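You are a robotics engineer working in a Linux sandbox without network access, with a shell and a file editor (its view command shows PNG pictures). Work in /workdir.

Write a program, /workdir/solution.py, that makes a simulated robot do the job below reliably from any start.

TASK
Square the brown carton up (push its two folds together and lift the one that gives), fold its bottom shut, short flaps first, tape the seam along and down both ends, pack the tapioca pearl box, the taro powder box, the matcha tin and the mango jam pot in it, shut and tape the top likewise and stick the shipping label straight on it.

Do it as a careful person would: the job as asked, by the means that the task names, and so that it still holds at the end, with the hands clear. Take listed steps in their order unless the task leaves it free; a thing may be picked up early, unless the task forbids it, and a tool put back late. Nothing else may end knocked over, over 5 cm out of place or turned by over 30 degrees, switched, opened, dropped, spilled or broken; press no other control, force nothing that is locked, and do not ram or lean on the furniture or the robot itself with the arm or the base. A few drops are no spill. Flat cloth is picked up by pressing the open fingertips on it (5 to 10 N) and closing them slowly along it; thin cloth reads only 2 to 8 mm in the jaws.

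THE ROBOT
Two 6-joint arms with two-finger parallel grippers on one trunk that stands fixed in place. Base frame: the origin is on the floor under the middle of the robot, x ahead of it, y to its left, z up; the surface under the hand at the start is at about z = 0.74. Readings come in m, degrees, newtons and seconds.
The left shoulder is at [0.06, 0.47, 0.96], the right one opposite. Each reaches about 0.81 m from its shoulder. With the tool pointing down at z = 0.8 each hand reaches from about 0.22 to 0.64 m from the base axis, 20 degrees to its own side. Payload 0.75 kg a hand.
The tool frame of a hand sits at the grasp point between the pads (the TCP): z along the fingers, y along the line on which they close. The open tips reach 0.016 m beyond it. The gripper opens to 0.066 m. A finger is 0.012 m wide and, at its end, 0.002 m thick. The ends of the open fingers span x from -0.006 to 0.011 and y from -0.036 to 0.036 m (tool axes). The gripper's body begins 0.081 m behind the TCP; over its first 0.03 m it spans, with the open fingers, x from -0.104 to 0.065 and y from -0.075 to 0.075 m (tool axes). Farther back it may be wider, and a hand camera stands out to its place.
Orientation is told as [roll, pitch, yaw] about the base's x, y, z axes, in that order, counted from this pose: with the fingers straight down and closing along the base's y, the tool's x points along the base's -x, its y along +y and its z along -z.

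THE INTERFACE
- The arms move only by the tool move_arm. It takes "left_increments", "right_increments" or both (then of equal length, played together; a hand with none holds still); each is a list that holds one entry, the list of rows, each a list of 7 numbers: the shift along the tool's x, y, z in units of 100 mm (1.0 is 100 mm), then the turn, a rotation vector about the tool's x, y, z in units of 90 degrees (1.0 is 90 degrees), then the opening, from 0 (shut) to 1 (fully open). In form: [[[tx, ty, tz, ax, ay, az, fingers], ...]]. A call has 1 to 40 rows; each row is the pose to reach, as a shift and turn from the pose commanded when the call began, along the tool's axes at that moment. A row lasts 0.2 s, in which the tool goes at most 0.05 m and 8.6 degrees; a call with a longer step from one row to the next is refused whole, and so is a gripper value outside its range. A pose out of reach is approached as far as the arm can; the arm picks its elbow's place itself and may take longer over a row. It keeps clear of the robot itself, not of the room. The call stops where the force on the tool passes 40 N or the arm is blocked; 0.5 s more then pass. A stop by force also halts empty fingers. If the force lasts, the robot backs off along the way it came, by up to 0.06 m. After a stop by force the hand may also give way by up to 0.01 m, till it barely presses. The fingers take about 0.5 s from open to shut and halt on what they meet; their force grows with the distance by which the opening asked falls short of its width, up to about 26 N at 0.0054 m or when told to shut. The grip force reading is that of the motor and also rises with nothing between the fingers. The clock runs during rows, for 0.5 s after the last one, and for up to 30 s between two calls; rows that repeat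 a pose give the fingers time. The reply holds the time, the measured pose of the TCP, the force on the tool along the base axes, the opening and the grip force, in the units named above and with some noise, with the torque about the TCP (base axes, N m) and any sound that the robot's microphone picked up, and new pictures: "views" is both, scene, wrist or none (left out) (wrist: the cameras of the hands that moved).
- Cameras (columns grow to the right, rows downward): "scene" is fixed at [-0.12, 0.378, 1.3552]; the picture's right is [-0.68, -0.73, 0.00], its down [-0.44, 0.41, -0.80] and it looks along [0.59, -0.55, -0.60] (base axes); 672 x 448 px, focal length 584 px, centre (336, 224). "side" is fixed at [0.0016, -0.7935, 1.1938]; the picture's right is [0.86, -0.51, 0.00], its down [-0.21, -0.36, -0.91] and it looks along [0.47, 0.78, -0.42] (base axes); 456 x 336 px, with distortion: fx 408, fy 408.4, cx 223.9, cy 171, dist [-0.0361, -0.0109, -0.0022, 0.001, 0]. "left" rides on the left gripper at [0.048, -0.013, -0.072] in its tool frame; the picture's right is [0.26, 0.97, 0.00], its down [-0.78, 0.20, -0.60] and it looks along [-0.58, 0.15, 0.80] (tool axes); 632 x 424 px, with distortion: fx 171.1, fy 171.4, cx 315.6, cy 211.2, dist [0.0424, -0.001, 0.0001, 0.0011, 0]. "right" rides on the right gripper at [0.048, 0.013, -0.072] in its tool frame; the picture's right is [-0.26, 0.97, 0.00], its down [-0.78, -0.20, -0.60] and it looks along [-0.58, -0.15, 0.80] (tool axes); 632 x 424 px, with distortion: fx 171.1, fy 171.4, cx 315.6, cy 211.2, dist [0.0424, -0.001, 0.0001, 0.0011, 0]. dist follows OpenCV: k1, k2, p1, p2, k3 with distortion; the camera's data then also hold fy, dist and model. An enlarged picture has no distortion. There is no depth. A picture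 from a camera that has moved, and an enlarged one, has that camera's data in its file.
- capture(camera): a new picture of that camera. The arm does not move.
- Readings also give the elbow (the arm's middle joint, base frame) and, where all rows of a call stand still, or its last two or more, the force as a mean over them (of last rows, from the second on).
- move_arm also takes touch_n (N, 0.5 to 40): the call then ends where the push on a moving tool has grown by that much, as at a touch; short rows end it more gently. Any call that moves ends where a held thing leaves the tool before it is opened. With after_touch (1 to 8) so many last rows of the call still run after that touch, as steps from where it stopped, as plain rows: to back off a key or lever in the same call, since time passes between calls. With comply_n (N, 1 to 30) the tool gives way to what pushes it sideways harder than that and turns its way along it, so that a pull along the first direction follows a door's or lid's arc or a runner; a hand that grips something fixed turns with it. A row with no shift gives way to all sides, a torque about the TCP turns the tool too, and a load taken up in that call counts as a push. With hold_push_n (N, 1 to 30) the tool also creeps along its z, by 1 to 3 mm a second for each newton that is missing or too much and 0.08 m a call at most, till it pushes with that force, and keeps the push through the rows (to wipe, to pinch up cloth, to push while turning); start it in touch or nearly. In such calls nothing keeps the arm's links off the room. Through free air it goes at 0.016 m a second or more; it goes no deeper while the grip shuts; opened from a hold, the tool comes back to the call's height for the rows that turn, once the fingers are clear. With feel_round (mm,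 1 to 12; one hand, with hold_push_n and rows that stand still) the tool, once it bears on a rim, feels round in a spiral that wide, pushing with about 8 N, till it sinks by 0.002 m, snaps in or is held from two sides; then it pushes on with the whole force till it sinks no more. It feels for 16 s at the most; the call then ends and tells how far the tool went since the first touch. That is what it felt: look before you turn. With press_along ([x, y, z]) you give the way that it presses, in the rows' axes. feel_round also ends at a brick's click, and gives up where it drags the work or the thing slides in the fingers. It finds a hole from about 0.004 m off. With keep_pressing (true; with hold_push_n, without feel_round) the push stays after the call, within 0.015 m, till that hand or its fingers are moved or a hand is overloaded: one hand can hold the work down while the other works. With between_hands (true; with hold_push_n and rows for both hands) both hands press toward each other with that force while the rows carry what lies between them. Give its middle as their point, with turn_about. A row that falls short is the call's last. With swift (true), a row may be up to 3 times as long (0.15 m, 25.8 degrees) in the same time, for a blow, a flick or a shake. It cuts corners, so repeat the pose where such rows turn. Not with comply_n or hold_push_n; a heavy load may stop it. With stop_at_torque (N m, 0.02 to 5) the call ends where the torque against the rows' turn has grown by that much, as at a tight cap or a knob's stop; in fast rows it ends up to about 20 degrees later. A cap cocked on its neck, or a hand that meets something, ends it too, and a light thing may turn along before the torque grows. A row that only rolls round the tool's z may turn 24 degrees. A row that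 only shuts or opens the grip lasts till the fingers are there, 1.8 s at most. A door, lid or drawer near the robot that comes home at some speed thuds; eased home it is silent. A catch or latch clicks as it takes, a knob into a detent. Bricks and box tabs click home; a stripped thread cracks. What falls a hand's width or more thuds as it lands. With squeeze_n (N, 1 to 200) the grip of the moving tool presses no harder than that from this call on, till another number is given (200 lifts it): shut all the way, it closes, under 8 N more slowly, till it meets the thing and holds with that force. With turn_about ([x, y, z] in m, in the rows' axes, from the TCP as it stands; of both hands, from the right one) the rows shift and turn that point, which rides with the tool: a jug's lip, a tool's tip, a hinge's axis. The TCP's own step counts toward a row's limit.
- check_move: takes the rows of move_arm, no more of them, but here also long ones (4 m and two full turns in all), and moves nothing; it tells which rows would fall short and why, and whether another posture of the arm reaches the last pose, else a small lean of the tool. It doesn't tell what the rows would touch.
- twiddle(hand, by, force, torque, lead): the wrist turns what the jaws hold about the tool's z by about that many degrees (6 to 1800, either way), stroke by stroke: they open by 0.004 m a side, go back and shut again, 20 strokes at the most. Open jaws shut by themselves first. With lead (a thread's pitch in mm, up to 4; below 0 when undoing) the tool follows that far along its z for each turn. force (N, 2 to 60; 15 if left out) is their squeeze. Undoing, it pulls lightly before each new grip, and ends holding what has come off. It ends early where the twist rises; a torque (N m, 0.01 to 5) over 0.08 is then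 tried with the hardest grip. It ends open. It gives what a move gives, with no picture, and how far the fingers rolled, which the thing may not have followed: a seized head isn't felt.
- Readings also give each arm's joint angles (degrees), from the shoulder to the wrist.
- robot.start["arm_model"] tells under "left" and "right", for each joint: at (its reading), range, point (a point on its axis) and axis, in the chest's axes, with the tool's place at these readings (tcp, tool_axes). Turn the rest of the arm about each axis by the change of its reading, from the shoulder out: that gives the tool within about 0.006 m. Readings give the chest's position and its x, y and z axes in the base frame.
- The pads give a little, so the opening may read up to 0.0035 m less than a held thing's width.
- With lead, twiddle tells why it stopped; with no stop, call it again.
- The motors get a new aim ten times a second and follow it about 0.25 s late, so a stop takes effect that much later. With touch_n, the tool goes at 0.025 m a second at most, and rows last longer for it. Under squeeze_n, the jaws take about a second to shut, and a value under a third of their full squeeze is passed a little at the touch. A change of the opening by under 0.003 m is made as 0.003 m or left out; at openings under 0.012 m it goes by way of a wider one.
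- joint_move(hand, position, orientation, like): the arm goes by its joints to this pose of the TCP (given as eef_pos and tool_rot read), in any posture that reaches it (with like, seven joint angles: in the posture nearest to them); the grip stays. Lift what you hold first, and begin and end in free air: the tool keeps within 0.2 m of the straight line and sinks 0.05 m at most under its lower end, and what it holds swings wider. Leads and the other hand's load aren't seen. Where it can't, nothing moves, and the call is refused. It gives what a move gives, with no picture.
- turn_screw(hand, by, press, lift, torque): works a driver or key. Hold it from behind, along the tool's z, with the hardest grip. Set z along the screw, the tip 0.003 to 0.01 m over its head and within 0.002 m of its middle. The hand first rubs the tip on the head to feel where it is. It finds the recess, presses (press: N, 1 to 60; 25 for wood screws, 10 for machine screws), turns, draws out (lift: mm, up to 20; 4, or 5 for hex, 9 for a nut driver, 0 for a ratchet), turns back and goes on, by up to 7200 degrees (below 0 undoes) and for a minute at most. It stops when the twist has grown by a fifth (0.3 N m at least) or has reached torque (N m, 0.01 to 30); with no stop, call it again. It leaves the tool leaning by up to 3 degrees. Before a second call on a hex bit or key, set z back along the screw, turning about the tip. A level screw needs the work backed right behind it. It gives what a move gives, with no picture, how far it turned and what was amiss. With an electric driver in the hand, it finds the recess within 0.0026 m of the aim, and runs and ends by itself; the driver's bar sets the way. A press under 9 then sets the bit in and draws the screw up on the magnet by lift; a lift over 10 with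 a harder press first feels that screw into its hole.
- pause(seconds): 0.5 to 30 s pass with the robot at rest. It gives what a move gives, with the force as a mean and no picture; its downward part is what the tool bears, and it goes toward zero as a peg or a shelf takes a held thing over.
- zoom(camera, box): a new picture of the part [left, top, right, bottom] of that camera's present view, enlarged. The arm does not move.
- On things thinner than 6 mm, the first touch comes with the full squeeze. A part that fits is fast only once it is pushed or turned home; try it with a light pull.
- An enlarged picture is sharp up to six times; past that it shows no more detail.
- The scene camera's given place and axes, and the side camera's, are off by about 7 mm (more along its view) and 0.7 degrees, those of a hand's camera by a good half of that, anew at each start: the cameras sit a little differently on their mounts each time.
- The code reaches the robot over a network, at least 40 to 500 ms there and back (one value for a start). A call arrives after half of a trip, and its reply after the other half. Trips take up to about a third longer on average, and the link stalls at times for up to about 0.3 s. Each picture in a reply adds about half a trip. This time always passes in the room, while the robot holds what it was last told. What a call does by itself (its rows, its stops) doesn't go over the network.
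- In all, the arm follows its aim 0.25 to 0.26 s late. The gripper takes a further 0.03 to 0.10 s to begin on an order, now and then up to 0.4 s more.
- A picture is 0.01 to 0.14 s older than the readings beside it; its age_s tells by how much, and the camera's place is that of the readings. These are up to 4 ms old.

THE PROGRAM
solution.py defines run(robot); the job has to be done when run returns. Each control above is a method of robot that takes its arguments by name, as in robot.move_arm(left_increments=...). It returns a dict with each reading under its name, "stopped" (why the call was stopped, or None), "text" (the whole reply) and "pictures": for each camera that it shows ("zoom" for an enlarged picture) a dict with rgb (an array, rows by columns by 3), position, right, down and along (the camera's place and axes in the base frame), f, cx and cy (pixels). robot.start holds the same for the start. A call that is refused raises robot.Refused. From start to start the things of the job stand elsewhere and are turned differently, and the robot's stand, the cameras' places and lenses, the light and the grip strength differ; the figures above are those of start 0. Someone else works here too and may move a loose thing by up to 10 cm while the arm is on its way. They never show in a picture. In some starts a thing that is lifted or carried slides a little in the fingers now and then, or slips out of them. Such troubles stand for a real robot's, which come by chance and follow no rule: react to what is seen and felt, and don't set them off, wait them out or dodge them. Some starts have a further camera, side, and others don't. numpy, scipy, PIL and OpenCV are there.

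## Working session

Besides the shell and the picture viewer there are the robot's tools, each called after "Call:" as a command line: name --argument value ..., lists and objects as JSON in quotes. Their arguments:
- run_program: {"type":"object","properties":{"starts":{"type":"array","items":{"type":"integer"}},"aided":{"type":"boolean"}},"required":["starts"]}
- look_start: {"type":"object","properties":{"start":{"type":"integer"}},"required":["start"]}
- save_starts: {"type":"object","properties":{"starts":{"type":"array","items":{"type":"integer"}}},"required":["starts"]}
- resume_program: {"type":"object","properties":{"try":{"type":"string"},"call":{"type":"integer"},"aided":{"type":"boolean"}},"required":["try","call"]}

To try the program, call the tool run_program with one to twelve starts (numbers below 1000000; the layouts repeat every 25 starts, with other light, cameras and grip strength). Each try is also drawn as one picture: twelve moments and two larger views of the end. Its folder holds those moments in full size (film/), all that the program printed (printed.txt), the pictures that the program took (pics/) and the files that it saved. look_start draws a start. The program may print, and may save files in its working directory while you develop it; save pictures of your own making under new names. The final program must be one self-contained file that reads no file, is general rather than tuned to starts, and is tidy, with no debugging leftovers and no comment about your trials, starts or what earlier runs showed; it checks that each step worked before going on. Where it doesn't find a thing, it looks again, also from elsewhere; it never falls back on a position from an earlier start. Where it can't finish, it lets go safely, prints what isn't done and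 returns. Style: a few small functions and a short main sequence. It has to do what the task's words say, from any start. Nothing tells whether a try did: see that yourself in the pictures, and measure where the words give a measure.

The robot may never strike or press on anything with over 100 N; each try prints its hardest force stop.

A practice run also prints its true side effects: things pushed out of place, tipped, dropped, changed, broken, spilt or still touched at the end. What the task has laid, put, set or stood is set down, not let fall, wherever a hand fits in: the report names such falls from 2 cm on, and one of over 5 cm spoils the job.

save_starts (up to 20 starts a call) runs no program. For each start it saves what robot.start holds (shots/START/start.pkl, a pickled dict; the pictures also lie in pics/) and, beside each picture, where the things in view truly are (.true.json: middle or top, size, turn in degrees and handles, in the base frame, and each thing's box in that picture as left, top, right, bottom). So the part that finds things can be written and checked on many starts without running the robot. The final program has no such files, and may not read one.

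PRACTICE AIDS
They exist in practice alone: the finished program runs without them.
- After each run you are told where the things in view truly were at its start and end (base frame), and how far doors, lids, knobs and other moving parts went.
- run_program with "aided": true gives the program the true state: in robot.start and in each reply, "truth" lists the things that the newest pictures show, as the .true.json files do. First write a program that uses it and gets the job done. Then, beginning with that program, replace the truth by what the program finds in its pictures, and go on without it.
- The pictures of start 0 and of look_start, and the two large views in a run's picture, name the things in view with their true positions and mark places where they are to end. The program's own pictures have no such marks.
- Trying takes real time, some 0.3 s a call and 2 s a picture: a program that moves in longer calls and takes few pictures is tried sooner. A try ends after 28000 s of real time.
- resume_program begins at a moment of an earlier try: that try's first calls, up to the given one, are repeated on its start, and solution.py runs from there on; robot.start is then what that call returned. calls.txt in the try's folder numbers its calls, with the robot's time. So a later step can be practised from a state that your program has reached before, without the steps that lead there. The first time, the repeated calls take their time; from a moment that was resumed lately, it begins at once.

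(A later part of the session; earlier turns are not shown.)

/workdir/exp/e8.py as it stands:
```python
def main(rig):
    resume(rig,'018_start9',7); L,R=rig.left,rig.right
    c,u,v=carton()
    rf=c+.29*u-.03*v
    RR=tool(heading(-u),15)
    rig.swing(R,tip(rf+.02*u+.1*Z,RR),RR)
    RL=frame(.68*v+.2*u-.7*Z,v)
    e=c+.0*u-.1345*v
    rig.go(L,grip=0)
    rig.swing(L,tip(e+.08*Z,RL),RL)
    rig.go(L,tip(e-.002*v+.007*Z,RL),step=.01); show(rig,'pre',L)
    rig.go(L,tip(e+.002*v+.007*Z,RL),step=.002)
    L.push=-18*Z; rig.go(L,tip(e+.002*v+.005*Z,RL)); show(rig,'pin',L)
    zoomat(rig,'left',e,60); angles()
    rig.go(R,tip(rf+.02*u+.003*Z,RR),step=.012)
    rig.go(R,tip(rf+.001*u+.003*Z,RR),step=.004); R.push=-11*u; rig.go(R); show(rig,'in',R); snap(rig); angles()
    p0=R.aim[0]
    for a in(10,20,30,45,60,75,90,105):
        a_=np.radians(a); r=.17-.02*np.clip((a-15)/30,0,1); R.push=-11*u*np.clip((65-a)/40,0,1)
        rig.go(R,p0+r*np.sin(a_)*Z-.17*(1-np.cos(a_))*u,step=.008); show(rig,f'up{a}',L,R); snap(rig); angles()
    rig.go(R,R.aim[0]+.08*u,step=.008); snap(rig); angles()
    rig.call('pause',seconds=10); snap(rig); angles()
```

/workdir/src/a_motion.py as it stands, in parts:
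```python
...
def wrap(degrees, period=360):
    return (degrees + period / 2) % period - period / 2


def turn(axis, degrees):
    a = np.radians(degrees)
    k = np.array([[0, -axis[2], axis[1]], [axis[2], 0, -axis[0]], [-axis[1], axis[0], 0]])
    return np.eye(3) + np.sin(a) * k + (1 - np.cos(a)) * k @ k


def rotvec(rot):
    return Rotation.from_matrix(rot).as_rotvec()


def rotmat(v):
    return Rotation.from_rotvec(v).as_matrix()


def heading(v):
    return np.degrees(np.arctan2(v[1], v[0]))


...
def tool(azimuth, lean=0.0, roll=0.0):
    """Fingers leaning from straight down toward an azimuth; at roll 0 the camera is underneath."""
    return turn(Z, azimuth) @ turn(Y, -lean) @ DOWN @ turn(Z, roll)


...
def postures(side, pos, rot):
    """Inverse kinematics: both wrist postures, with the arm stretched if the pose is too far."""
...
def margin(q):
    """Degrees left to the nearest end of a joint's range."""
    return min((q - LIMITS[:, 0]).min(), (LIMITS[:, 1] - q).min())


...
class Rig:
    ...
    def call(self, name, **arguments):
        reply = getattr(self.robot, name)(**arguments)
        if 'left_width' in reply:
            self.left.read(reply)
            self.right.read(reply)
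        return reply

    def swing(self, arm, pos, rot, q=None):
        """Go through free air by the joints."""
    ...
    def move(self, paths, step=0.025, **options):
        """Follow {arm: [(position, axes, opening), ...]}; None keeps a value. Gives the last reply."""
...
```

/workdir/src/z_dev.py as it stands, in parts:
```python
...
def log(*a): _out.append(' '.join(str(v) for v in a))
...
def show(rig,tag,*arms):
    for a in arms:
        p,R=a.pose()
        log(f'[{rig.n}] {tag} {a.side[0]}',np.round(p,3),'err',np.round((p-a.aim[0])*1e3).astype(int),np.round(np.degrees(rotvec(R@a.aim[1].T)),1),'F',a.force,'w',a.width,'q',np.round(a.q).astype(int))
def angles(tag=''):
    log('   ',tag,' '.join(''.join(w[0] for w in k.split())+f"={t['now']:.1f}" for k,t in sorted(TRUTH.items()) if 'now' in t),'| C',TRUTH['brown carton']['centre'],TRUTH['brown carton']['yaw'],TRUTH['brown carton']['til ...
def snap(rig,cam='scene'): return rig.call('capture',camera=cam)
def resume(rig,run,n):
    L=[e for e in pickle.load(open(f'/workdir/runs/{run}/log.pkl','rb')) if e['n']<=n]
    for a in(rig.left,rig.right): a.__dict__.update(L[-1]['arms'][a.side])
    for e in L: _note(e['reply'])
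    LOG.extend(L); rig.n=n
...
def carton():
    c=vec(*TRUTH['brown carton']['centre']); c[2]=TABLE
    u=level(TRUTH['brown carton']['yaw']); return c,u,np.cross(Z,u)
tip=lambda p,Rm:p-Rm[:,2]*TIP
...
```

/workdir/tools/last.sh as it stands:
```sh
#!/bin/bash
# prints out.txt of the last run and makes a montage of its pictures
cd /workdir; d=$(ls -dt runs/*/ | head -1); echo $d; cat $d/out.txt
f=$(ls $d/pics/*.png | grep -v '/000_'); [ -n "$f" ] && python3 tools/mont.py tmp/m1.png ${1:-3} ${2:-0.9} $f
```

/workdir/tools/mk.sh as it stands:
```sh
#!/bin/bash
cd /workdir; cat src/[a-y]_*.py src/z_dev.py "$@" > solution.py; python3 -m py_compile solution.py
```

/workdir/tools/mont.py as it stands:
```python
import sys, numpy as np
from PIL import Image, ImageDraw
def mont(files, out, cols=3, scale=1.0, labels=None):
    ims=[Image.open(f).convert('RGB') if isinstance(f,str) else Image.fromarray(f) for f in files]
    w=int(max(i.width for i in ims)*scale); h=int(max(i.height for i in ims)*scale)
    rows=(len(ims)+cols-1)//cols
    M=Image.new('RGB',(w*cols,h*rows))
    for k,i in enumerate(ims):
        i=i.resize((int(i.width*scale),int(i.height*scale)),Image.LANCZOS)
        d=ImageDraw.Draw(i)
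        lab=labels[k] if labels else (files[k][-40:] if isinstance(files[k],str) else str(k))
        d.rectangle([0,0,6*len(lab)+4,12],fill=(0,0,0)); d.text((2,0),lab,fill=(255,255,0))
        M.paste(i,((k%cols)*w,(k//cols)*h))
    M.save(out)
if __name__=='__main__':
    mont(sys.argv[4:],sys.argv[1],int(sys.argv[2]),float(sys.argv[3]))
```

```bash
cd /workdir && tools/last.sh 5 0.55
```

```text
runs/022_start9/
[11] pre l [ 0.312 -0.092  0.76 ] err [ 0 -1  1] [-0.1 -0.1 -0. ] F [-0.3  4.4  2.3] w 0.0 q [ 77  59  64 -54  50  30]
[13] pin l [ 0.314 -0.092  0.754] err [-2 -1 -3] [ 0.3  0.1 -0.6] F [-3.4  7.4 19.9] w 0.0 q [ 77  59  64 -54  50  29]
     bbf=0.0 btf=0.0 bw=178.0 fbf=-0.1 ftf=0.1 lbf=0.0 ltf=0.0 lw=2.0 rbf=-0.0 rtf=-0.0 rw=2.0 | C [0.459, -0.086, 0.742] -87.0 0
[18] in r [ 0.442 -0.381  0.756] err [-2  1 -3] [ 0.3  0.8 -1.9] F [ 2.  -9.5  0.7] w 0.066 q [   6   31  112   23   40 -104]
     bbf=0.0 btf=0.0 bw=178.0 fbf=-0.1 ftf=0.1 lbf=0.0 ltf=0.0 lw=2.0 rbf=-0.0 rtf=-0.0 rw=2.0 | C [0.459, -0.085, 0.742] -87.0 0
[20] up10 l [ 0.314 -0.092  0.754] err [-1 -2 -3] [ 0.3  0.  -0.3] F [-3.7  7.3 19.9] w 0.0 q [ 77  60  63 -54  50  29]
[20] up10 r [ 0.442 -0.377  0.789] err [-2  3  1] [ 0.6  0.8 -1.3] F [ 3.  -7.2 -2.9] w 0.066 q [   6   26  111   21   45 -102]
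     bbf=0.0 btf=0.0 bw=166.7 fbf=0.1 ftf=0.1 lbf=0.0 ltf=0.0 lw=13.3 rbf=-0.0 rtf=-0.0 rw=2.0 | C [0.459, -0.085, 0.742] -87.0 0
[22] up20 l [ 0.314 -0.092  0.754] err [-1 -2 -3] [ 0.3  0.  -0.3] F [-2.2  5.2 19.1] w 0.0 q [ 77  60  63 -54  50  29]
[22] up20 r [ 0.444 -0.367  0.818] err [0 6 2] [ 0.5 -0.  -0.8] F [ 0.1 -8.1 -1.7] w 0.066 q [  8  22 110  19  48 -98]
     bbf=0.0 btf=0.0 bw=156.0 fbf=-0.1 ftf=0.1 lbf=0.0 ltf=0.0 lw=24.0 rbf=-0.0 rtf=-0.0 rw=2.0 | C [0.46, -0.084, 0.742] -87.0 0
[24] up30 l [ 0.314 -0.092  0.754] err [-1 -1 -3] [ 0.3 -0.  -0.2] F [-2.1  6.1 18.5] w 0.0 q [ 77  60  63 -54  50  29]
[24] up30 r [ 0.444 -0.354  0.842] err [1 6 4] [ 0.4 -0.1 -0.5] F [ 1.6 -6.7 -1.5] w 0.066 q [ 10  19 109  18  51 -95]
     bbf=0.0 btf=0.0 bw=146.6 fbf=-0.1 ftf=0.1 lbf=0.0 ltf=0.0 lw=33.4 rbf=-0.0 rtf=-0.0 rw=33.4 | C [0.46, -0.084, 0.742] -87.0 0
[26] up45 l [ 0.314 -0.092  0.754] err [-1 -1 -3] [ 0.3 -0.  -0.2] F [-2.2  5.2 19.1] w 0.0 q [ 77  60  63 -54  50  29]
[26] up45 r [ 0.443 -0.334  0.868] err [ 2 -1  3] [ 0.1 -0.2 -0.8] F [-0.4 -5.3  0.1] w 0.066 q [ 13  17 107  17  55 -90]
     bbf=0.0 btf=0.0 bw=135.8 fbf=-0.1 ftf=0.1 lbf=0.0 ltf=0.0 lw=44.2 rbf=-0.0 rtf=-0.0 rw=44.2 | C [0.46, -0.084, 0.742] -86.0 0
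[28] up60 l [ 0.315 -0.092  0.754] err [-1 -2 -2] [ 0.2 -0.  -0.2] F [-1.5  3.5 18.1] w 0.0 q [ 77  60  63 -54  50  29]
[28] up60 r [ 0.443 -0.303  0.892] err [ 3 -6  4] [-0.3 -0.4 -0.5] F [-2.  -4.3  1. ] w 0.0658 q [ 17  16 103  15  58 -84]
     bbf=0.0 btf=0.0 bw=122.4 fbf=-0.1 ftf=0.1 lbf=0.0 ltf=0.0 lw=57.6 rbf=0.1 rtf=-0.0 rw=57.6 | C [0.46, -0.084, 0.742] -86.0 0
[30] up75 l [ 0.315 -0.092  0.754] err [-1 -2 -2] [ 0.2 -0.  -0.2] F [-1.6  4.9 18.8] w 0.0 q [ 77  60  63 -54  50  29]
[30] up75 r [ 0.442 -0.264  0.905] err [ 4 -8  2] [-0.3 -0.6 -0.6] F [-2.6 -4.5  2.8] w 0.066 q [ 23  16  99  14  60 -77]
     bbf=0.0 btf=0.0 bw=107.5 fbf=-0.1 ftf=0.1 lbf=0.0 ltf=0.0 lw=72.5 rbf=0.9 rtf=-0.0 rw=72.5 | C [0.46, -0.083, 0.742] -86.0 0
[32] up90 l [ 0.314 -0.092  0.753] err [-1 -2 -3] [ 0.3 -0.1 -0.3] F [-2.5  4.8 18.8] w 0.0 q [ 77  60  63 -54  50  29]
[32] up90 r [ 0.439 -0.215  0.913] err [ 4 -2  4] [-0.  -0.6  0.3] F [-4.7 -3.5  4.5] w 0.0658 q [ 29  19  94  14  61 -71]
     bbf=0.0 btf=0.0 bw=90.1 fbf=-0.1 ftf=0.1 lbf=0.0 ltf=0.0 lw=89.9 rbf=1.0 rtf=-0.0 rw=89.9 | C [0.46, -0.083, 0.742] -86.0 0
[34] up105 l [ 0.314 -0.092  0.753] err [-1 -2 -3] [ 0.3 -0.1 -0.3] F [-2.7  3.8 18.5] w 0.0 q [ 77  60  63 -54  50  29]
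[34] up105 r [ 0.436 -0.172  0.904] err [ 3 -3  0] [-0.5 -0.1  0.2] F [-3.8 -3.2  0.5] w 0.066 q [ 34  23  88  13  61 -65]
     bbf=0.0 btf=0.0 bw=73.8 fbf=-0.1 ftf=0.1 lbf=0.0 ltf=0.0 lw=106.2 rbf=1.1 rtf=-0.0 rw=106.2 | C [0.46, -0.083, 0.742] -86.0 0
     bbf=0.0 btf=0.0 bw=102.0 fbf=-0.1 ftf=0.1 lbf=0.0 ltf=0.0 lw=78.0 rbf=1.1 rtf=-0.0 rw=78.0 | C [0.46, -0.084, 0.742] -86.0 0
     bbf=0.0 btf=0.0 bw=102.2 fbf=-0.1 ftf=0.1 lbf=0.0 ltf=0.0 lw=77.8 rbf=1.1 rtf=-0.0 rw=77.8 | C [0.46, -0.084, 0.742] -86.0 0
```

View /workdir/tmp/m1.png

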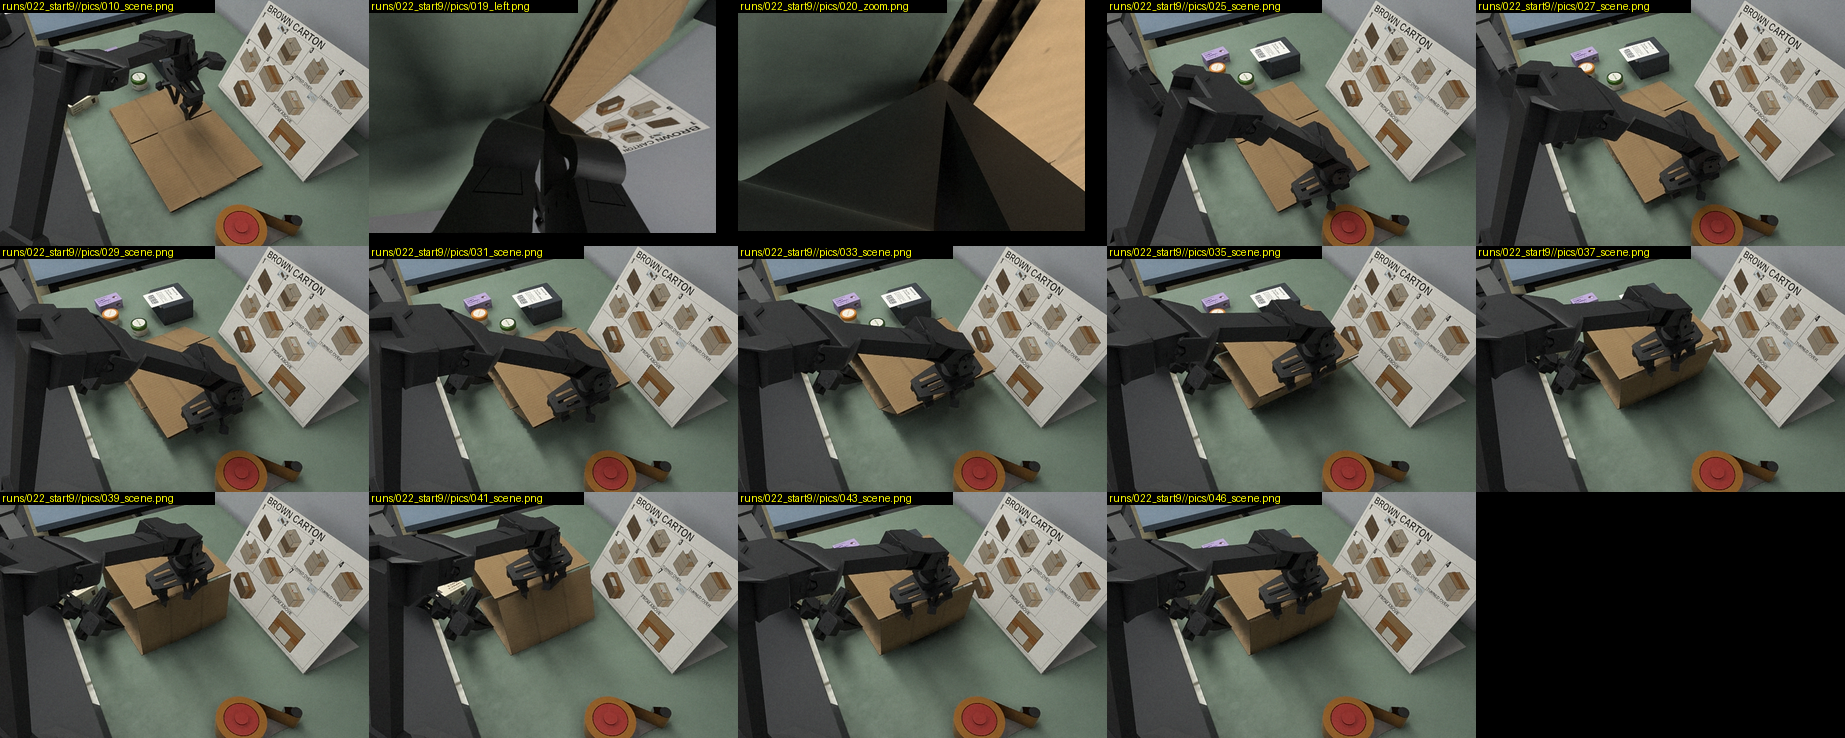

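```bash
cd /workdir
cat > exp/e9.py <<'E'
def main(rig):
    resume(rig,'022_start9',34); L,R=rig.left,rig.right
    c,u,v=carton()
    p0=R.aim[0]-.15*np.sin(np.radians(105))*Z+.17*(1-np.cos(np.radians(105)))*u
    def arc(a,b):
        n=int(abs(b-a)/5)+1
        rig.move({R:[(p0+(.15*np.sin(t)+(.0 if t<1.9 else .03*(t-1.9)))*Z-.17*(1-np.cos(t))*u,None,None) for t in np.radians(np.linspace(a,b,n+1)[1:])]})
        snap(rig); angles(f'{b}')
    arc(105,45)
    arc(45,120); arc(120,60)
    arc(60,120); rig.call('pause',seconds=20); arc(120,60)
    arc(60,135); arc(135,70)
E
tools/mk.sh exp/e9.py
```

```text
(no output)
```

Call:
resume_program --try "022_start9" --call 34 --aided true

```text
start 9: the program ran to its end; ended at 100 s after 15 calls; force stops 0; side effects: parcel front bottom is still touched; picture: runs/023_start9/film.png
truly, at the start (base frame, m): brown carton middle [0.39, -0.105, 0.742], turned -90.0 degrees; tapioca pearl box middle [0.25, 0.088, 0.76], turned -162.0 degrees; brown carton inside top [0.345, -0.105, 0.828], turned -90.0 degrees; taro powder box middle [0.399, 0.269, 0.758], turned 6.0 degrees; matcha tin middle [0.445, 0.09, 0.76], turned -90.0 degrees; mango jam pot middle [0.379, 0.181, 0.76], turned -120.0 degrees; shipping label middle [0.555, 0.14, 0.815], turned -90.0 degrees; brown carton left bottom flap middle [0.3, -0.07, 0.749], turned to 0.0 degrees (shut 90.0, open 0.0); brown carton front bottom flap middle [0.296, -0.105, 0.742], turned to 0.0 degrees (shut 90.0, open 0.0); brown carton left wall middle [0.39, -0.07, 0.749], turned to 2.0 degrees (shut 90.0, open 0.0); label feeder middle [0.581, 0.14, 0.777], turned -90.0 degrees; brown carton back bottom flap middle [0.296, -0.275, 0.752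], turned to 0.0 degrees (shut 90.0, open 0.0); brown carton left top flap middle [0.48, -0.07, 0.749], turned to 0.0 degrees (shut 90.0, open 0.0); brown carton back wall middle [0.39, -0.275, 0.752], turned to 178.0 degrees (shut 90.0, open 0.0); brown carton front top flap middle [0.484, -0.105, 0.742], turned to 0.0 degrees (shut 90.0, open 0.0); brown carton right bottom flap middle [0.3, -0.31, 0.745], turned to -0.0 degrees (shut 90.0, open 0.0)
truly, at the end (base frame, m): brown carton middle [0.458, -0.096, 0.742], turned -90.0 degrees; tapioca pearl box middle [0.25, 0.088, 0.76], turned -162.0 degrees; brown carton inside top [0.413, -0.096, 0.828], turned -90.0 degrees; taro powder box middle [0.399, 0.269, 0.758], turned 6.0 degrees; matcha tin middle [0.445, 0.09, 0.76], turned -90.0 degrees; mango jam pot middle [0.379, 0.181, 0.76], turned -120.0 degrees; shipping label middle [0.555, 0.14, 0.815], turned -90.0 degrees; brown carton front bottom flap middle [0.364, -0.096, 0.742], turned to -0.1 degrees (shut 90.0, open 0.0); brown carton right wall middle [0.458, -0.228, 0.828], turned to 82.5 degrees (shut 90.0, open 0.0); brown carton right bottom flap middle [0.368, -0.228, 0.828], turned to 0.4 degrees (shut 90.0, open 0.0); brown carton right top flap middle [0.548, -0.228, 0.828], turned to -0.0 degrees (shut 90.0, open 0.0); brown carton left bottom flap middle [0.367, 0.015, 0.828], turned to 0.0 degrees (shut 90.0, open 0.0); brown carton back wall middle [0.458, -0.117, 0.914], turned to 97.5 degrees (shut 90.0, open 0.0); brown carton back bottom flap middle [0.364, -0.118, 0.915], turned to -1.2 degrees (shut 90.0, open 0.0); brown carton back top flap middle [0.552, -0.117, 0.915], turned to -1.1 degrees (shut 90.0, open 0.0); brown carton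 left wall middle [0.457, 0.015, 0.828], turned to 82.5 degrees (shut 90.0, open 0.0)
truly, parts that move: brown carton left bottom flap turns from 90 (shut) to 0 (open) degrees: 0 at the start, 0 to 0 on the way, 0 at the end; brown carton front bottom flap turns from 90 (shut) to 0 (open) degrees: 0 at the start, -0.1 to 0.7 on the way, -0.1 at the end; brown carton left wall turns from 90 (shut) to 0 (open) degrees: 2 at the start, 2 to 106.2 on the way, 82.5 at the end; brown carton back bottom flap turns from 90 (shut) to 0 (open) degrees: 0 at the start, -1.2 to 0 on the way, -1.2 at the end; brown carton left top flap turns from 90 (shut) to 0 (open) degrees: 0 at the start, 0 to 0 on the way, 0 at the end; brown carton back wall turns from 90 (shut) to 0 (open) degrees: 178 at the start, 45 to 178 on the way, 97.5 at the end; brown carton front top flap turns from 90 (shut) to 0 (open) degrees: 0 at the start, 0 to 0.1 on the way, 0.1 at the end; brown carton right bottom flap turns from 90 (shut) to 0 (open) degrees: -0 at the start, -0 to 2.3 on the way, 0.4 at the end
```

```bash
cd /workdir && tools/last.sh 5 0.55
```

```text
runs/023_start9/
    45 bbf=0.0 btf=0.0 bw=136.5 fbf=-0.1 ftf=0.1 lbf=0.0 ltf=0.0 lw=43.5 rbf=1.1 rtf=-0.0 rw=43.5 | C [0.46, -0.084, 0.742] -86.0 0
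    120 bbf=0.0 btf=-1.1 bw=60.1 fbf=0.6 ftf=0.1 lbf=0.0 ltf=0.0 lw=43.5 rbf=2.2 rtf=-0.0 rw=119.9 | C [0.46, -0.085, 0.742] -87.0 1
    60 bbf=0.0 btf=-1.1 bw=118.8 fbf=-0.1 ftf=0.1 lbf=0.0 ltf=0.0 lw=61.2 rbf=1.4 rtf=-0.0 rw=61.2 | C [0.46, -0.085, 0.742] -87.0 0
    120 bbf=0.0 btf=-1.9 bw=59.6 fbf=-0.0 ftf=0.1 lbf=0.0 ltf=0.0 lw=61.2 rbf=2.3 rtf=-0.0 rw=120.4 | C [0.46, -0.085, 0.742] -87.0 0
    60 bbf=0.0 btf=-1.2 bw=112.1 fbf=-0.1 ftf=0.1 lbf=0.0 ltf=0.0 lw=67.9 rbf=1.4 rtf=-0.0 rw=67.9 | C [0.461, -0.086, 0.742] -87.0 0
    135 bbf=-1.2 btf=-9.1 bw=45.0 fbf=0.4 ftf=0.1 lbf=0.0 ltf=0.0 lw=67.9 rbf=0.6 rtf=-0.0 rw=135.0 | C [0.457, -0.095, 0.748] -90.0 3
    70 bbf=-1.2 btf=-1.1 bw=97.4 fbf=-0.1 ftf=0.1 lbf=0.0 ltf=0.0 lw=82.6 rbf=0.4 rtf=-0.0 rw=82.6 | C [0.458, -0.096, 0.742] -90.0 0
```

```bash
cd /workdir
ls runs/004_start0/pics runs/004_start7/pics runs/004_start8/pics runs/003_start5/pics runs/005_start9/pics runs/007_start9/pics | grep -v json | tr '\n' ' '
```

```text
runs/003_start5/pics: 000_left.png 000_right.png 000_scene.png 000_side.png 001_zoom.png 002_zoom.png 003_zoom.png 004_zoom.png 005_zoom.png 006_zoom.png 007_zoom.png  runs/004_start0/pics: 000_left.png 000_right.png 000_scene.png 000_side.png 001_zoom.png 002_zoom.png  runs/004_start7/pics: 000_left.png 000_right.png 000_scene.png 000_side.png 001_zoom.png 002_zoom.png  runs/004_start8/pics: 000_left.png 000_right.png 000_scene.png 000_side.png 001_zoom.png 002_zoom.png  runs/005_start9/pics: 000_left.png 000_right.png 000_scene.png 000_side.png 003_right.png 004_zoom.png 007_right.png 008_zoom.png 009_right.png 010_right.png 012_right.png 013_right.png 014_right.png 017_right.png 017_scene.png  runs/007_start9/pics: 000_left.png 000_right.png 000_scene.png 000_side.png 005_scene.png 007_scene.png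 009_scene.png 011_scene.png 013_scene.png 015_scene.png 017_scene.png 020_scene.png 
```

```bash
cd /workdir && python3 tools/mont.py tmp/m1.png 3 0.9 runs/005_start9/pics/003_right.png runs/005_start9/pics/004_zoom.png runs/005_start9/pics/008_zoom.png runs/004_start0/pics/001_zoom.png runs/004_start0/pics/002_zoom.png runs/004_start8/pics/001_zoom.png
```

```text
(no output)
```

View /workdir/tmp/m1.png

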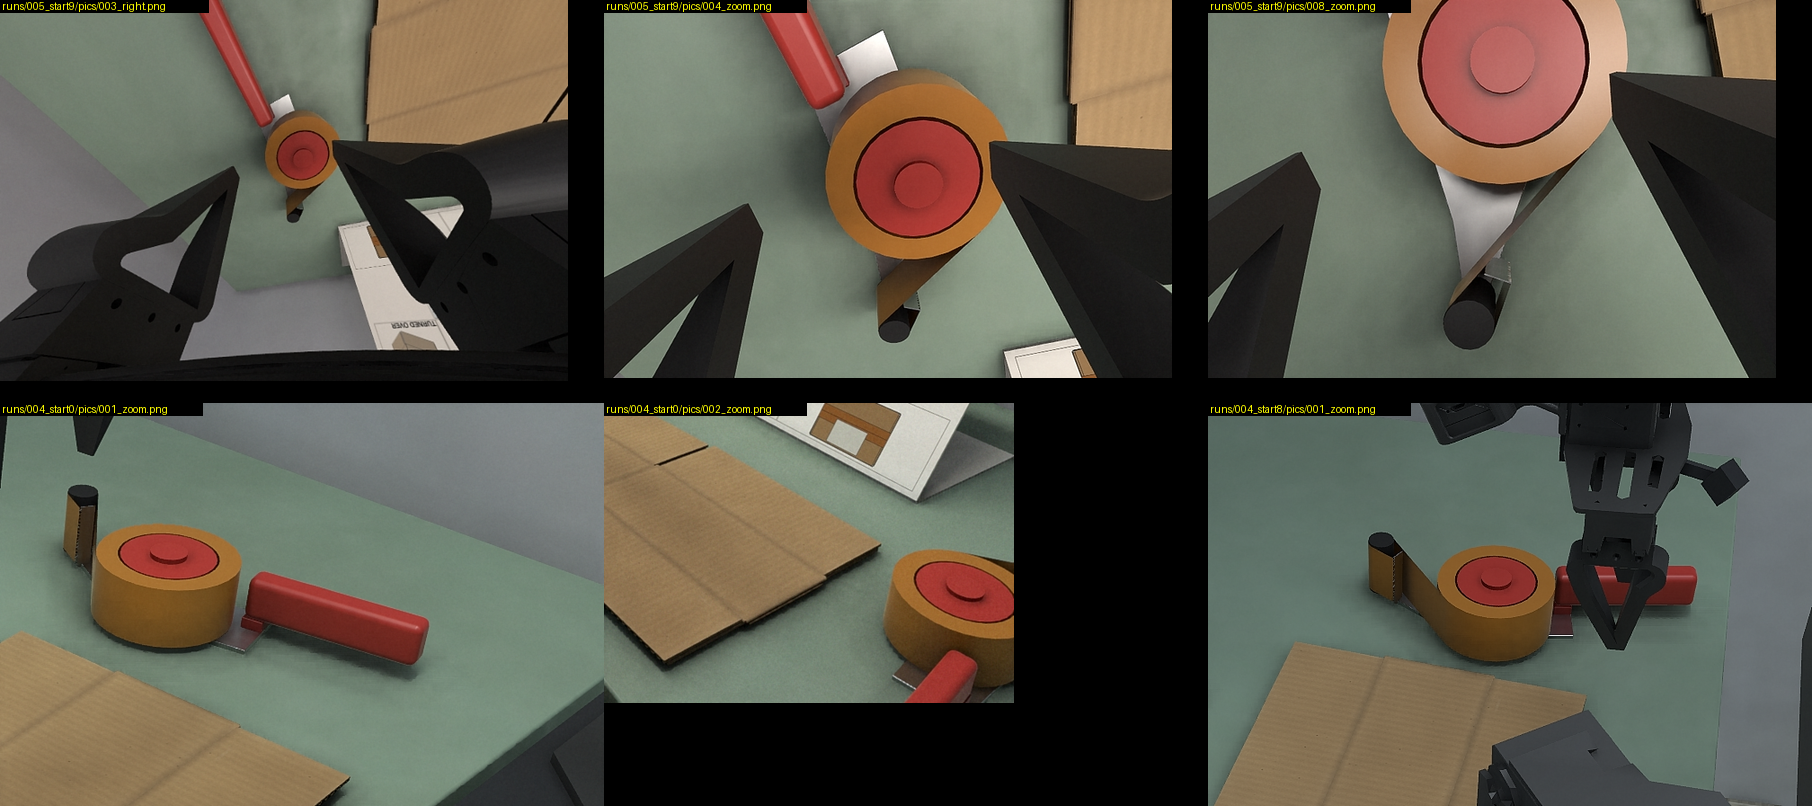

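```bash
cd /workdir
cat >> src/z_dev.py <<'E'
def trace(side,poses,q):
    qs=[]
    for p,r in poses:
        q=min(postures(side,p,r),key=lambda k:np.abs(wrap(k-q)).sum()); 
        if qs: q=qs[-1]+wrap(q-qs[-1])
        qs.append(q)
    return np.array(qs)
def dense(poses,step=.03):
    out=[poses[0]]
    for (p0,r0),(p1,r1) in zip(poses,poses[1:]):
        s=rotvec(r1@r0.T); n=int(max(np.linalg.norm(p1-p0),.25*np.linalg.norm(s))/step)+1
        out+=[(p0+(p1-p0)*t,rotmat(s*t)@r0) for t in np.arange(1,n+1)/n]
    return out
def best(side,poses,verbose=True):
    poses=dense(poses); T=[trace(side,poses,q) for q in postures(side,*poses[0])]
    sc=[min(margin(q) for q in t) for t in T]; t=T[int(np.argmax(sc))]
    if verbose: log('plan',side,np.round(sc),'min',t.min(0).round(),'max',t.max(0).round(),'step',np.abs(np.diff(t,axis=0)).max(initial=0).round())
    return t[0]
E
cat > exp/e9.py <<'E'
def main(rig):
    resume(rig,'022_start9',34); L,R=rig.left,rig.right
    c,u,v=carton()
    d=.06*u-.0*v
    rig.move({L:[(L.aim[0]+d,None,None)],R:[(R.aim[0]+d,None,None)]},step=.008); snap(rig); angles('slid'); show(rig,'',L,R)
    p0=R.aim[0]-.15*np.sin(np.radians(105))*Z+.17*(1-np.cos(np.radians(105)))*u
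    def arc(a,b):
        n=int(abs(b-a)/5)+1
        rig.move({R:[(p0+(.15*np.sin(t)+(.0 if t<1.9 else .03*(t-1.9)))*Z-.17*(1-np.cos(t))*u,None,None) for t in np.radians(np.linspace(a,b,n+1)[1:])]})
        snap(rig); angles(f'{b}')
    arc(105,142); show(rig,'',L,R); arc(142,75)
    L.push=0*Z; rig.move({L:[(L.aim[0]+.01*Z,None,None),(L.aim[0]-.01*v+.14*Z,None,None)],R:[(R.aim[0]+.02*u,None,None),(R.aim[0]+.04*u+.06*Z,None,None)]})
    snap(rig); angles('free')
    c,u,v=carton(); m=c+.0885*Z
    P={}
    for a,s in((L,-1),(R,1)):
        R0=tool(heading(-s*u),60); R1=tool(heading(-s*u),90); R2=turn(-u,90)@R1
        t=lambda g,z,Rm:(tip(m+s*u*g+z*Z,Rm),Rm)
        P[a]=[t(.17,.1,R0),t(.15,0,R0),t(.126,0,R0),t(.126,.11,R0),t(.123,.11,R1),t(.123,.11,turn(-u,45)@R1),t(.123,.11,R2),t(.123,.05,R2),t(.16,.05,R2),t(.17,.22,R2)]
    rig.go(L,L.aim[0]-.15*u+.1*Z,grip=1)
    for a in(R,L): rig.swing(a,*P[a][0],best(a.side,P[a]))
    go=lambda i,j,**k:rig.move({a:[(*p,None) for p in P[a][i:j]] for a in P},**k)
    go(1,2); go(2,3,step=.008); L.push=6*u; R.push=-6*u; go(2,3); show(rig,'clamp',L,R); snap(rig); angles()
    go(3,5,step=.015); snap(rig); angles(); go(5,7,step=.02); snap(rig); angles(); show(rig,'rolled',L,R)
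    go(7,8,step=.008); show(rig,'down',L,R); snap(rig); angles(); L.push=0*u; R.push=0*u; go(8,10); snap(rig); angles(); log(TRUTH['brown carton'],TRUTH['inside'])
E
tools/mk.sh exp/e9.py
```

```text
(no output)
```

Call:
resume_program --try "022_start9" --call 34 --aided true

```text
start 9: the program ran to its end; ended at 92 s after 23 calls; force stops 0; side effects: none; picture: runs/024_start9/film.png
truly, at the start (base frame, m): brown carton middle [0.39, -0.105, 0.742], turned -90.0 degrees; tapioca pearl box middle [0.25, 0.088, 0.76], turned -162.0 degrees; brown carton inside top [0.345, -0.105, 0.828], turned -90.0 degrees; taro powder box middle [0.399, 0.269, 0.758], turned 6.0 degrees; matcha tin middle [0.445, 0.09, 0.76], turned -90.0 degrees; mango jam pot middle [0.379, 0.181, 0.76], turned -120.0 degrees; shipping label middle [0.555, 0.14, 0.815], turned -90.0 degrees; brown carton left bottom flap middle [0.3, -0.07, 0.749], turned to 0.0 degrees (shut 90.0, open 0.0); brown carton front bottom flap middle [0.296, -0.105, 0.742], turned to 0.0 degrees (shut 90.0, open 0.0); brown carton left wall middle [0.39, -0.07, 0.749], turned to 2.0 degrees (shut 90.0, open 0.0); label feeder middle [0.581, 0.14, 0.777], turned -90.0 degrees; brown carton back bottom flap middle [0.296, -0.275, 0.752], turned to 0.0 degrees (shut 90.0, open 0.0); brown carton left top flap middle [0.48, -0.07, 0.749], turned to 0.0 degrees (shut 90.0, open 0.0); brown carton back wall middle [0.39, -0.275, 0.752], turned to 178.0 degrees (shut 90.0, open 0.0); brown carton front top flap middle [0.484, -0.105, 0.742], turned to 0.0 degrees (shut 90.0, open 0.0); brown carton right bottom flap middle [0.3, -0.31, 0.745], turned to -0.0 degrees (shut 90.0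, open 0.0)
truly, at the end (base frame, m): brown carton middle [0.491, -0.015, 0.742], turned -91.0 degrees; tapioca pearl box middle [0.25, 0.088, 0.76], turned -162.0 degrees; brown carton inside top [0.446, -0.014, 0.828], turned -91.0 degrees; taro powder box middle [0.399, 0.269, 0.758], turned 6.0 degrees; matcha tin middle [0.448, 0.134, 0.76], turned -77.0 degrees; mango jam pot middle [0.379, 0.181, 0.76], turned -120.0 degrees; shipping label middle [0.561, 0.166, 0.815], turned -92.0 degrees; brown carton back wall middle [0.488, -0.149, 0.85], turned to 141.9 degrees (shut 90.0, open 0.0); brown carton left wall middle [0.492, 0.039, 0.798], turned to 38.1 degrees (shut 90.0, open 0.0); brown carton left bottom flap middle [0.402, 0.042, 0.798], turned to 0.0 degrees (shut 90.0, open 0.0); brown carton back bottom flap middle [0.394, -0.146, 0.851], turned to -0.7 degrees (shut 90.0, open 0.0); brown carton back top flap middle [0.582, -0.151, 0.851], turned to -0.9 degrees (shut 90.0, open 0.0); brown carton right wall middle [0.486, -0.203, 0.795], turned to 38.1 degrees (shut 90.0, open 0.0); brown carton right bottom flap middle [0.396, -0.2, 0.795], turned to 1.2 degrees (shut 90.0, open 0.0); brown carton left top flap middle [0.582, 0.036, 0.797], turned to 1.6 degrees (shut 90.0, open 0.0); brown carton right top flap middle [0.576, -0.205, 0.795], turned to -0.0 degrees (shut 90.0, open 0.0)
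truly, parts that move: brown carton left bottom flap turns from 90 (shut) to 0 (open) degrees: 0 at the start, 0 to 0 on the way, 0 at the end; brown carton front bottom flap turns from 90 (shut) to 0 (open) degrees: 0 at the start, -0.2 to 0.2 on the way, 0.2 at the end; brown carton left wall turns from 90 (shut) to 0 (open) degrees: 2 at the start, 2 to 135 on the way, 38.1 at the end; brown carton back bottom flap turns from 90 (shut) to 0 (open) degrees: 0 at the start, -1 to 0 on the way, -0.7 at the end; brown carton left top flap turns from 90 (shut) to 0 (open) degrees: 0 at the start, 0 to 1.6 on the way, 1.6 at the end; brown carton back wall turns from 90 (shut) to 0 (open) degrees: 178 at the start, 45 to 178 on the way, 141.9 at the end; brown carton front top flap turns from 90 (shut) to 0 (open) degrees: 0 at the start, 0 to 0.1 on the way, 0.1 at the end; brown carton right bottom flap turns from 90 (shut) to 0 (open) degrees: -0 at the start, -0 to 2.3 on the way, 1.2 at the end
```

```bash
cd /workdir && tools/last.sh 5 0.55
```

```text
runs/024_start9/
[35] TEXT left hand out of reach, approached as far as the arm can: row 6 (row 6: joint 2 at its end (1 is at the shoulder); short by 0.007 m and 0.0 degrees)
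    slid bbf=0.0 btf=0.0 bw=79.2 fbf=-0.1 ftf=0.1 lbf=0.0 ltf=0.0 lw=100.8 rbf=1.1 rtf=-0.0 rw=100.8 | C [0.47, -0.109, 0.742] -84.0 0
[36]  l [ 0.325 -0.121  0.754] err [0 0 0] [0. 0. 0.] F [-2.6 12.9 20.7] w 0.0 q [ 76  68  44 -47  57  19]
[36]  r [ 0.438 -0.215  0.901] err [0 0 0] [0. 0. 0.] F [ 5.   2.  -0.1] w 0.066 q [ 29  20  95  14  60 -71]
    142 bbf=0.0 btf=-3.8 bw=45.0 fbf=-0.2 ftf=0.1 lbf=0.0 ltf=0.0 lw=135.0 rbf=2.3 rtf=-0.0 rw=135.0 | C [0.47, -0.112, 0.745] -85.0 1
[38]  l [ 0.325 -0.123  0.754] err [ 0 -2  0] [-0.3  0.  -0.2] F [-0.1  4.9 17.6] w 0.0 q [ 76  68  44 -47  57  19]
[38]  r [ 0.435 -0.131  0.87 ] err [ 3 -6  4] [-0.4  0.2 -0.1] F [ -9.  -11.8   7.3] w 0.066 q [ 38  30  84  12  58 -61]
    75 bbf=0.0 btf=-1.1 bw=105.0 fbf=-0.1 ftf=0.1 lbf=0.0 ltf=0.0 lw=75.0 rbf=1.5 rtf=-0.0 rw=75.0 | C [0.47, -0.112, 0.742] -85.0 0
    free bbf=0.0 btf=-1.1 bw=107.2 fbf=-0.0 ftf=0.1 lbf=0.0 ltf=0.0 lw=72.8 rbf=1.4 rtf=-0.0 rw=72.8 | C [0.465, -0.109, 0.742] -86.0 0
plan right [24.  9.] min [  -3.   24.   98.   63.   66. -138.] max [  7.  46. 101.  89.  96. -32.] step 6.0
plan left [21. 21.] min [  27.   23.   88.   75.   42. -141.] max [ 35.  49. 102. 120.  72. -37.] step 11.0
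[48] clamp l [0.448 0.023 0.839] err [-7 -8  2] [ 0.1 -0.5 -0.9] F [-3.2  3.6  1.8] w 0.0658 q [  35   42   91   93   42 -125]
[48] clamp r [ 0.47  -0.24   0.836] err [-5  9 -1] [-0.2  0.4  0.8] F [-0.3 -2.7  0.7] w 0.066 q [   8   37  101   69   66 -132]
     bbf=-1.0 btf=-1.1 bw=122.9 fbf=0.1 ftf=0.1 lbf=0.0 ltf=1.2 lw=57.1 rbf=1.3 rtf=-0.0 rw=57.1 | C [0.485, -0.078, 0.762] -85.0 10
     bbf=-0.7 btf=-0.9 bw=109.2 fbf=0.1 ftf=0.1 lbf=0.0 ltf=1.3 lw=70.8 rbf=1.2 rtf=-0.0 rw=70.8 | C [0.484, -0.055, 0.742] -84.0 0
     bbf=-0.7 btf=-0.9 bw=118.1 fbf=0.1 ftf=0.1 lbf=0.0 ltf=1.3 lw=61.9 rbf=1.2 rtf=-0.0 rw=61.9 | C [0.481, -0.04, 0.742] -93.0 0
[53] rolled l [0.44  0.018 0.936] err [-15 -12  -2] [-0.2  0.3 -2. ] F [0.  0.4 1.4] w 0.0658 q [ 33  40  96 121  66 -54]
[53] rolled r [ 0.467 -0.235  0.938] err [-8 12 -1] [0.4 0.5 1.8] F [-2.2 -0.7  2.5] w 0.0658 q [  5  37 101  88  91 -47]
[54] down l [0.442 0.017 0.881] err [-13 -13   2] [-0.1 -0.  -1.9] F [-3.2  2.5  2.3] w 0.0658 q [ 33  48  93 123  68 -60]
[54] down r [ 0.488 -0.268  0.89 ] err [ 14 -20  12] [ 1.5 -0.  -2.6] F [ -3.5 -12.6  10.5] w 0.0639 q [  1  45  98  88  92 -53]
     bbf=-0.7 btf=-0.9 bw=142.7 fbf=0.2 ftf=0.1 lbf=0.0 ltf=1.3 lw=37.3 rbf=1.2 rtf=-0.0 rw=37.3 | C [0.492, -0.015, 0.742] -90.0 0
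     bbf=-0.7 btf=-0.9 bw=141.9 fbf=0.2 ftf=0.1 lbf=0.0 ltf=1.6 lw=38.1 rbf=1.2 rtf=-0.0 rw=38.1 | C [0.491, -0.015, 0.742] -91.0 0
{'name': 'brown carton', 'centre': [0.491, -0.015, 0.742], 'size': [0.24, 0.101, 0.004], 'yaw': -91.0, 'tilt': 0, 'foot_top_z': [0.74, 0.743]} {'name': 'brown carton inside', 'top': [0.446, -0.014, 0.828], 'size': [0.228, 0.158], 'yaw': -91.0}
```

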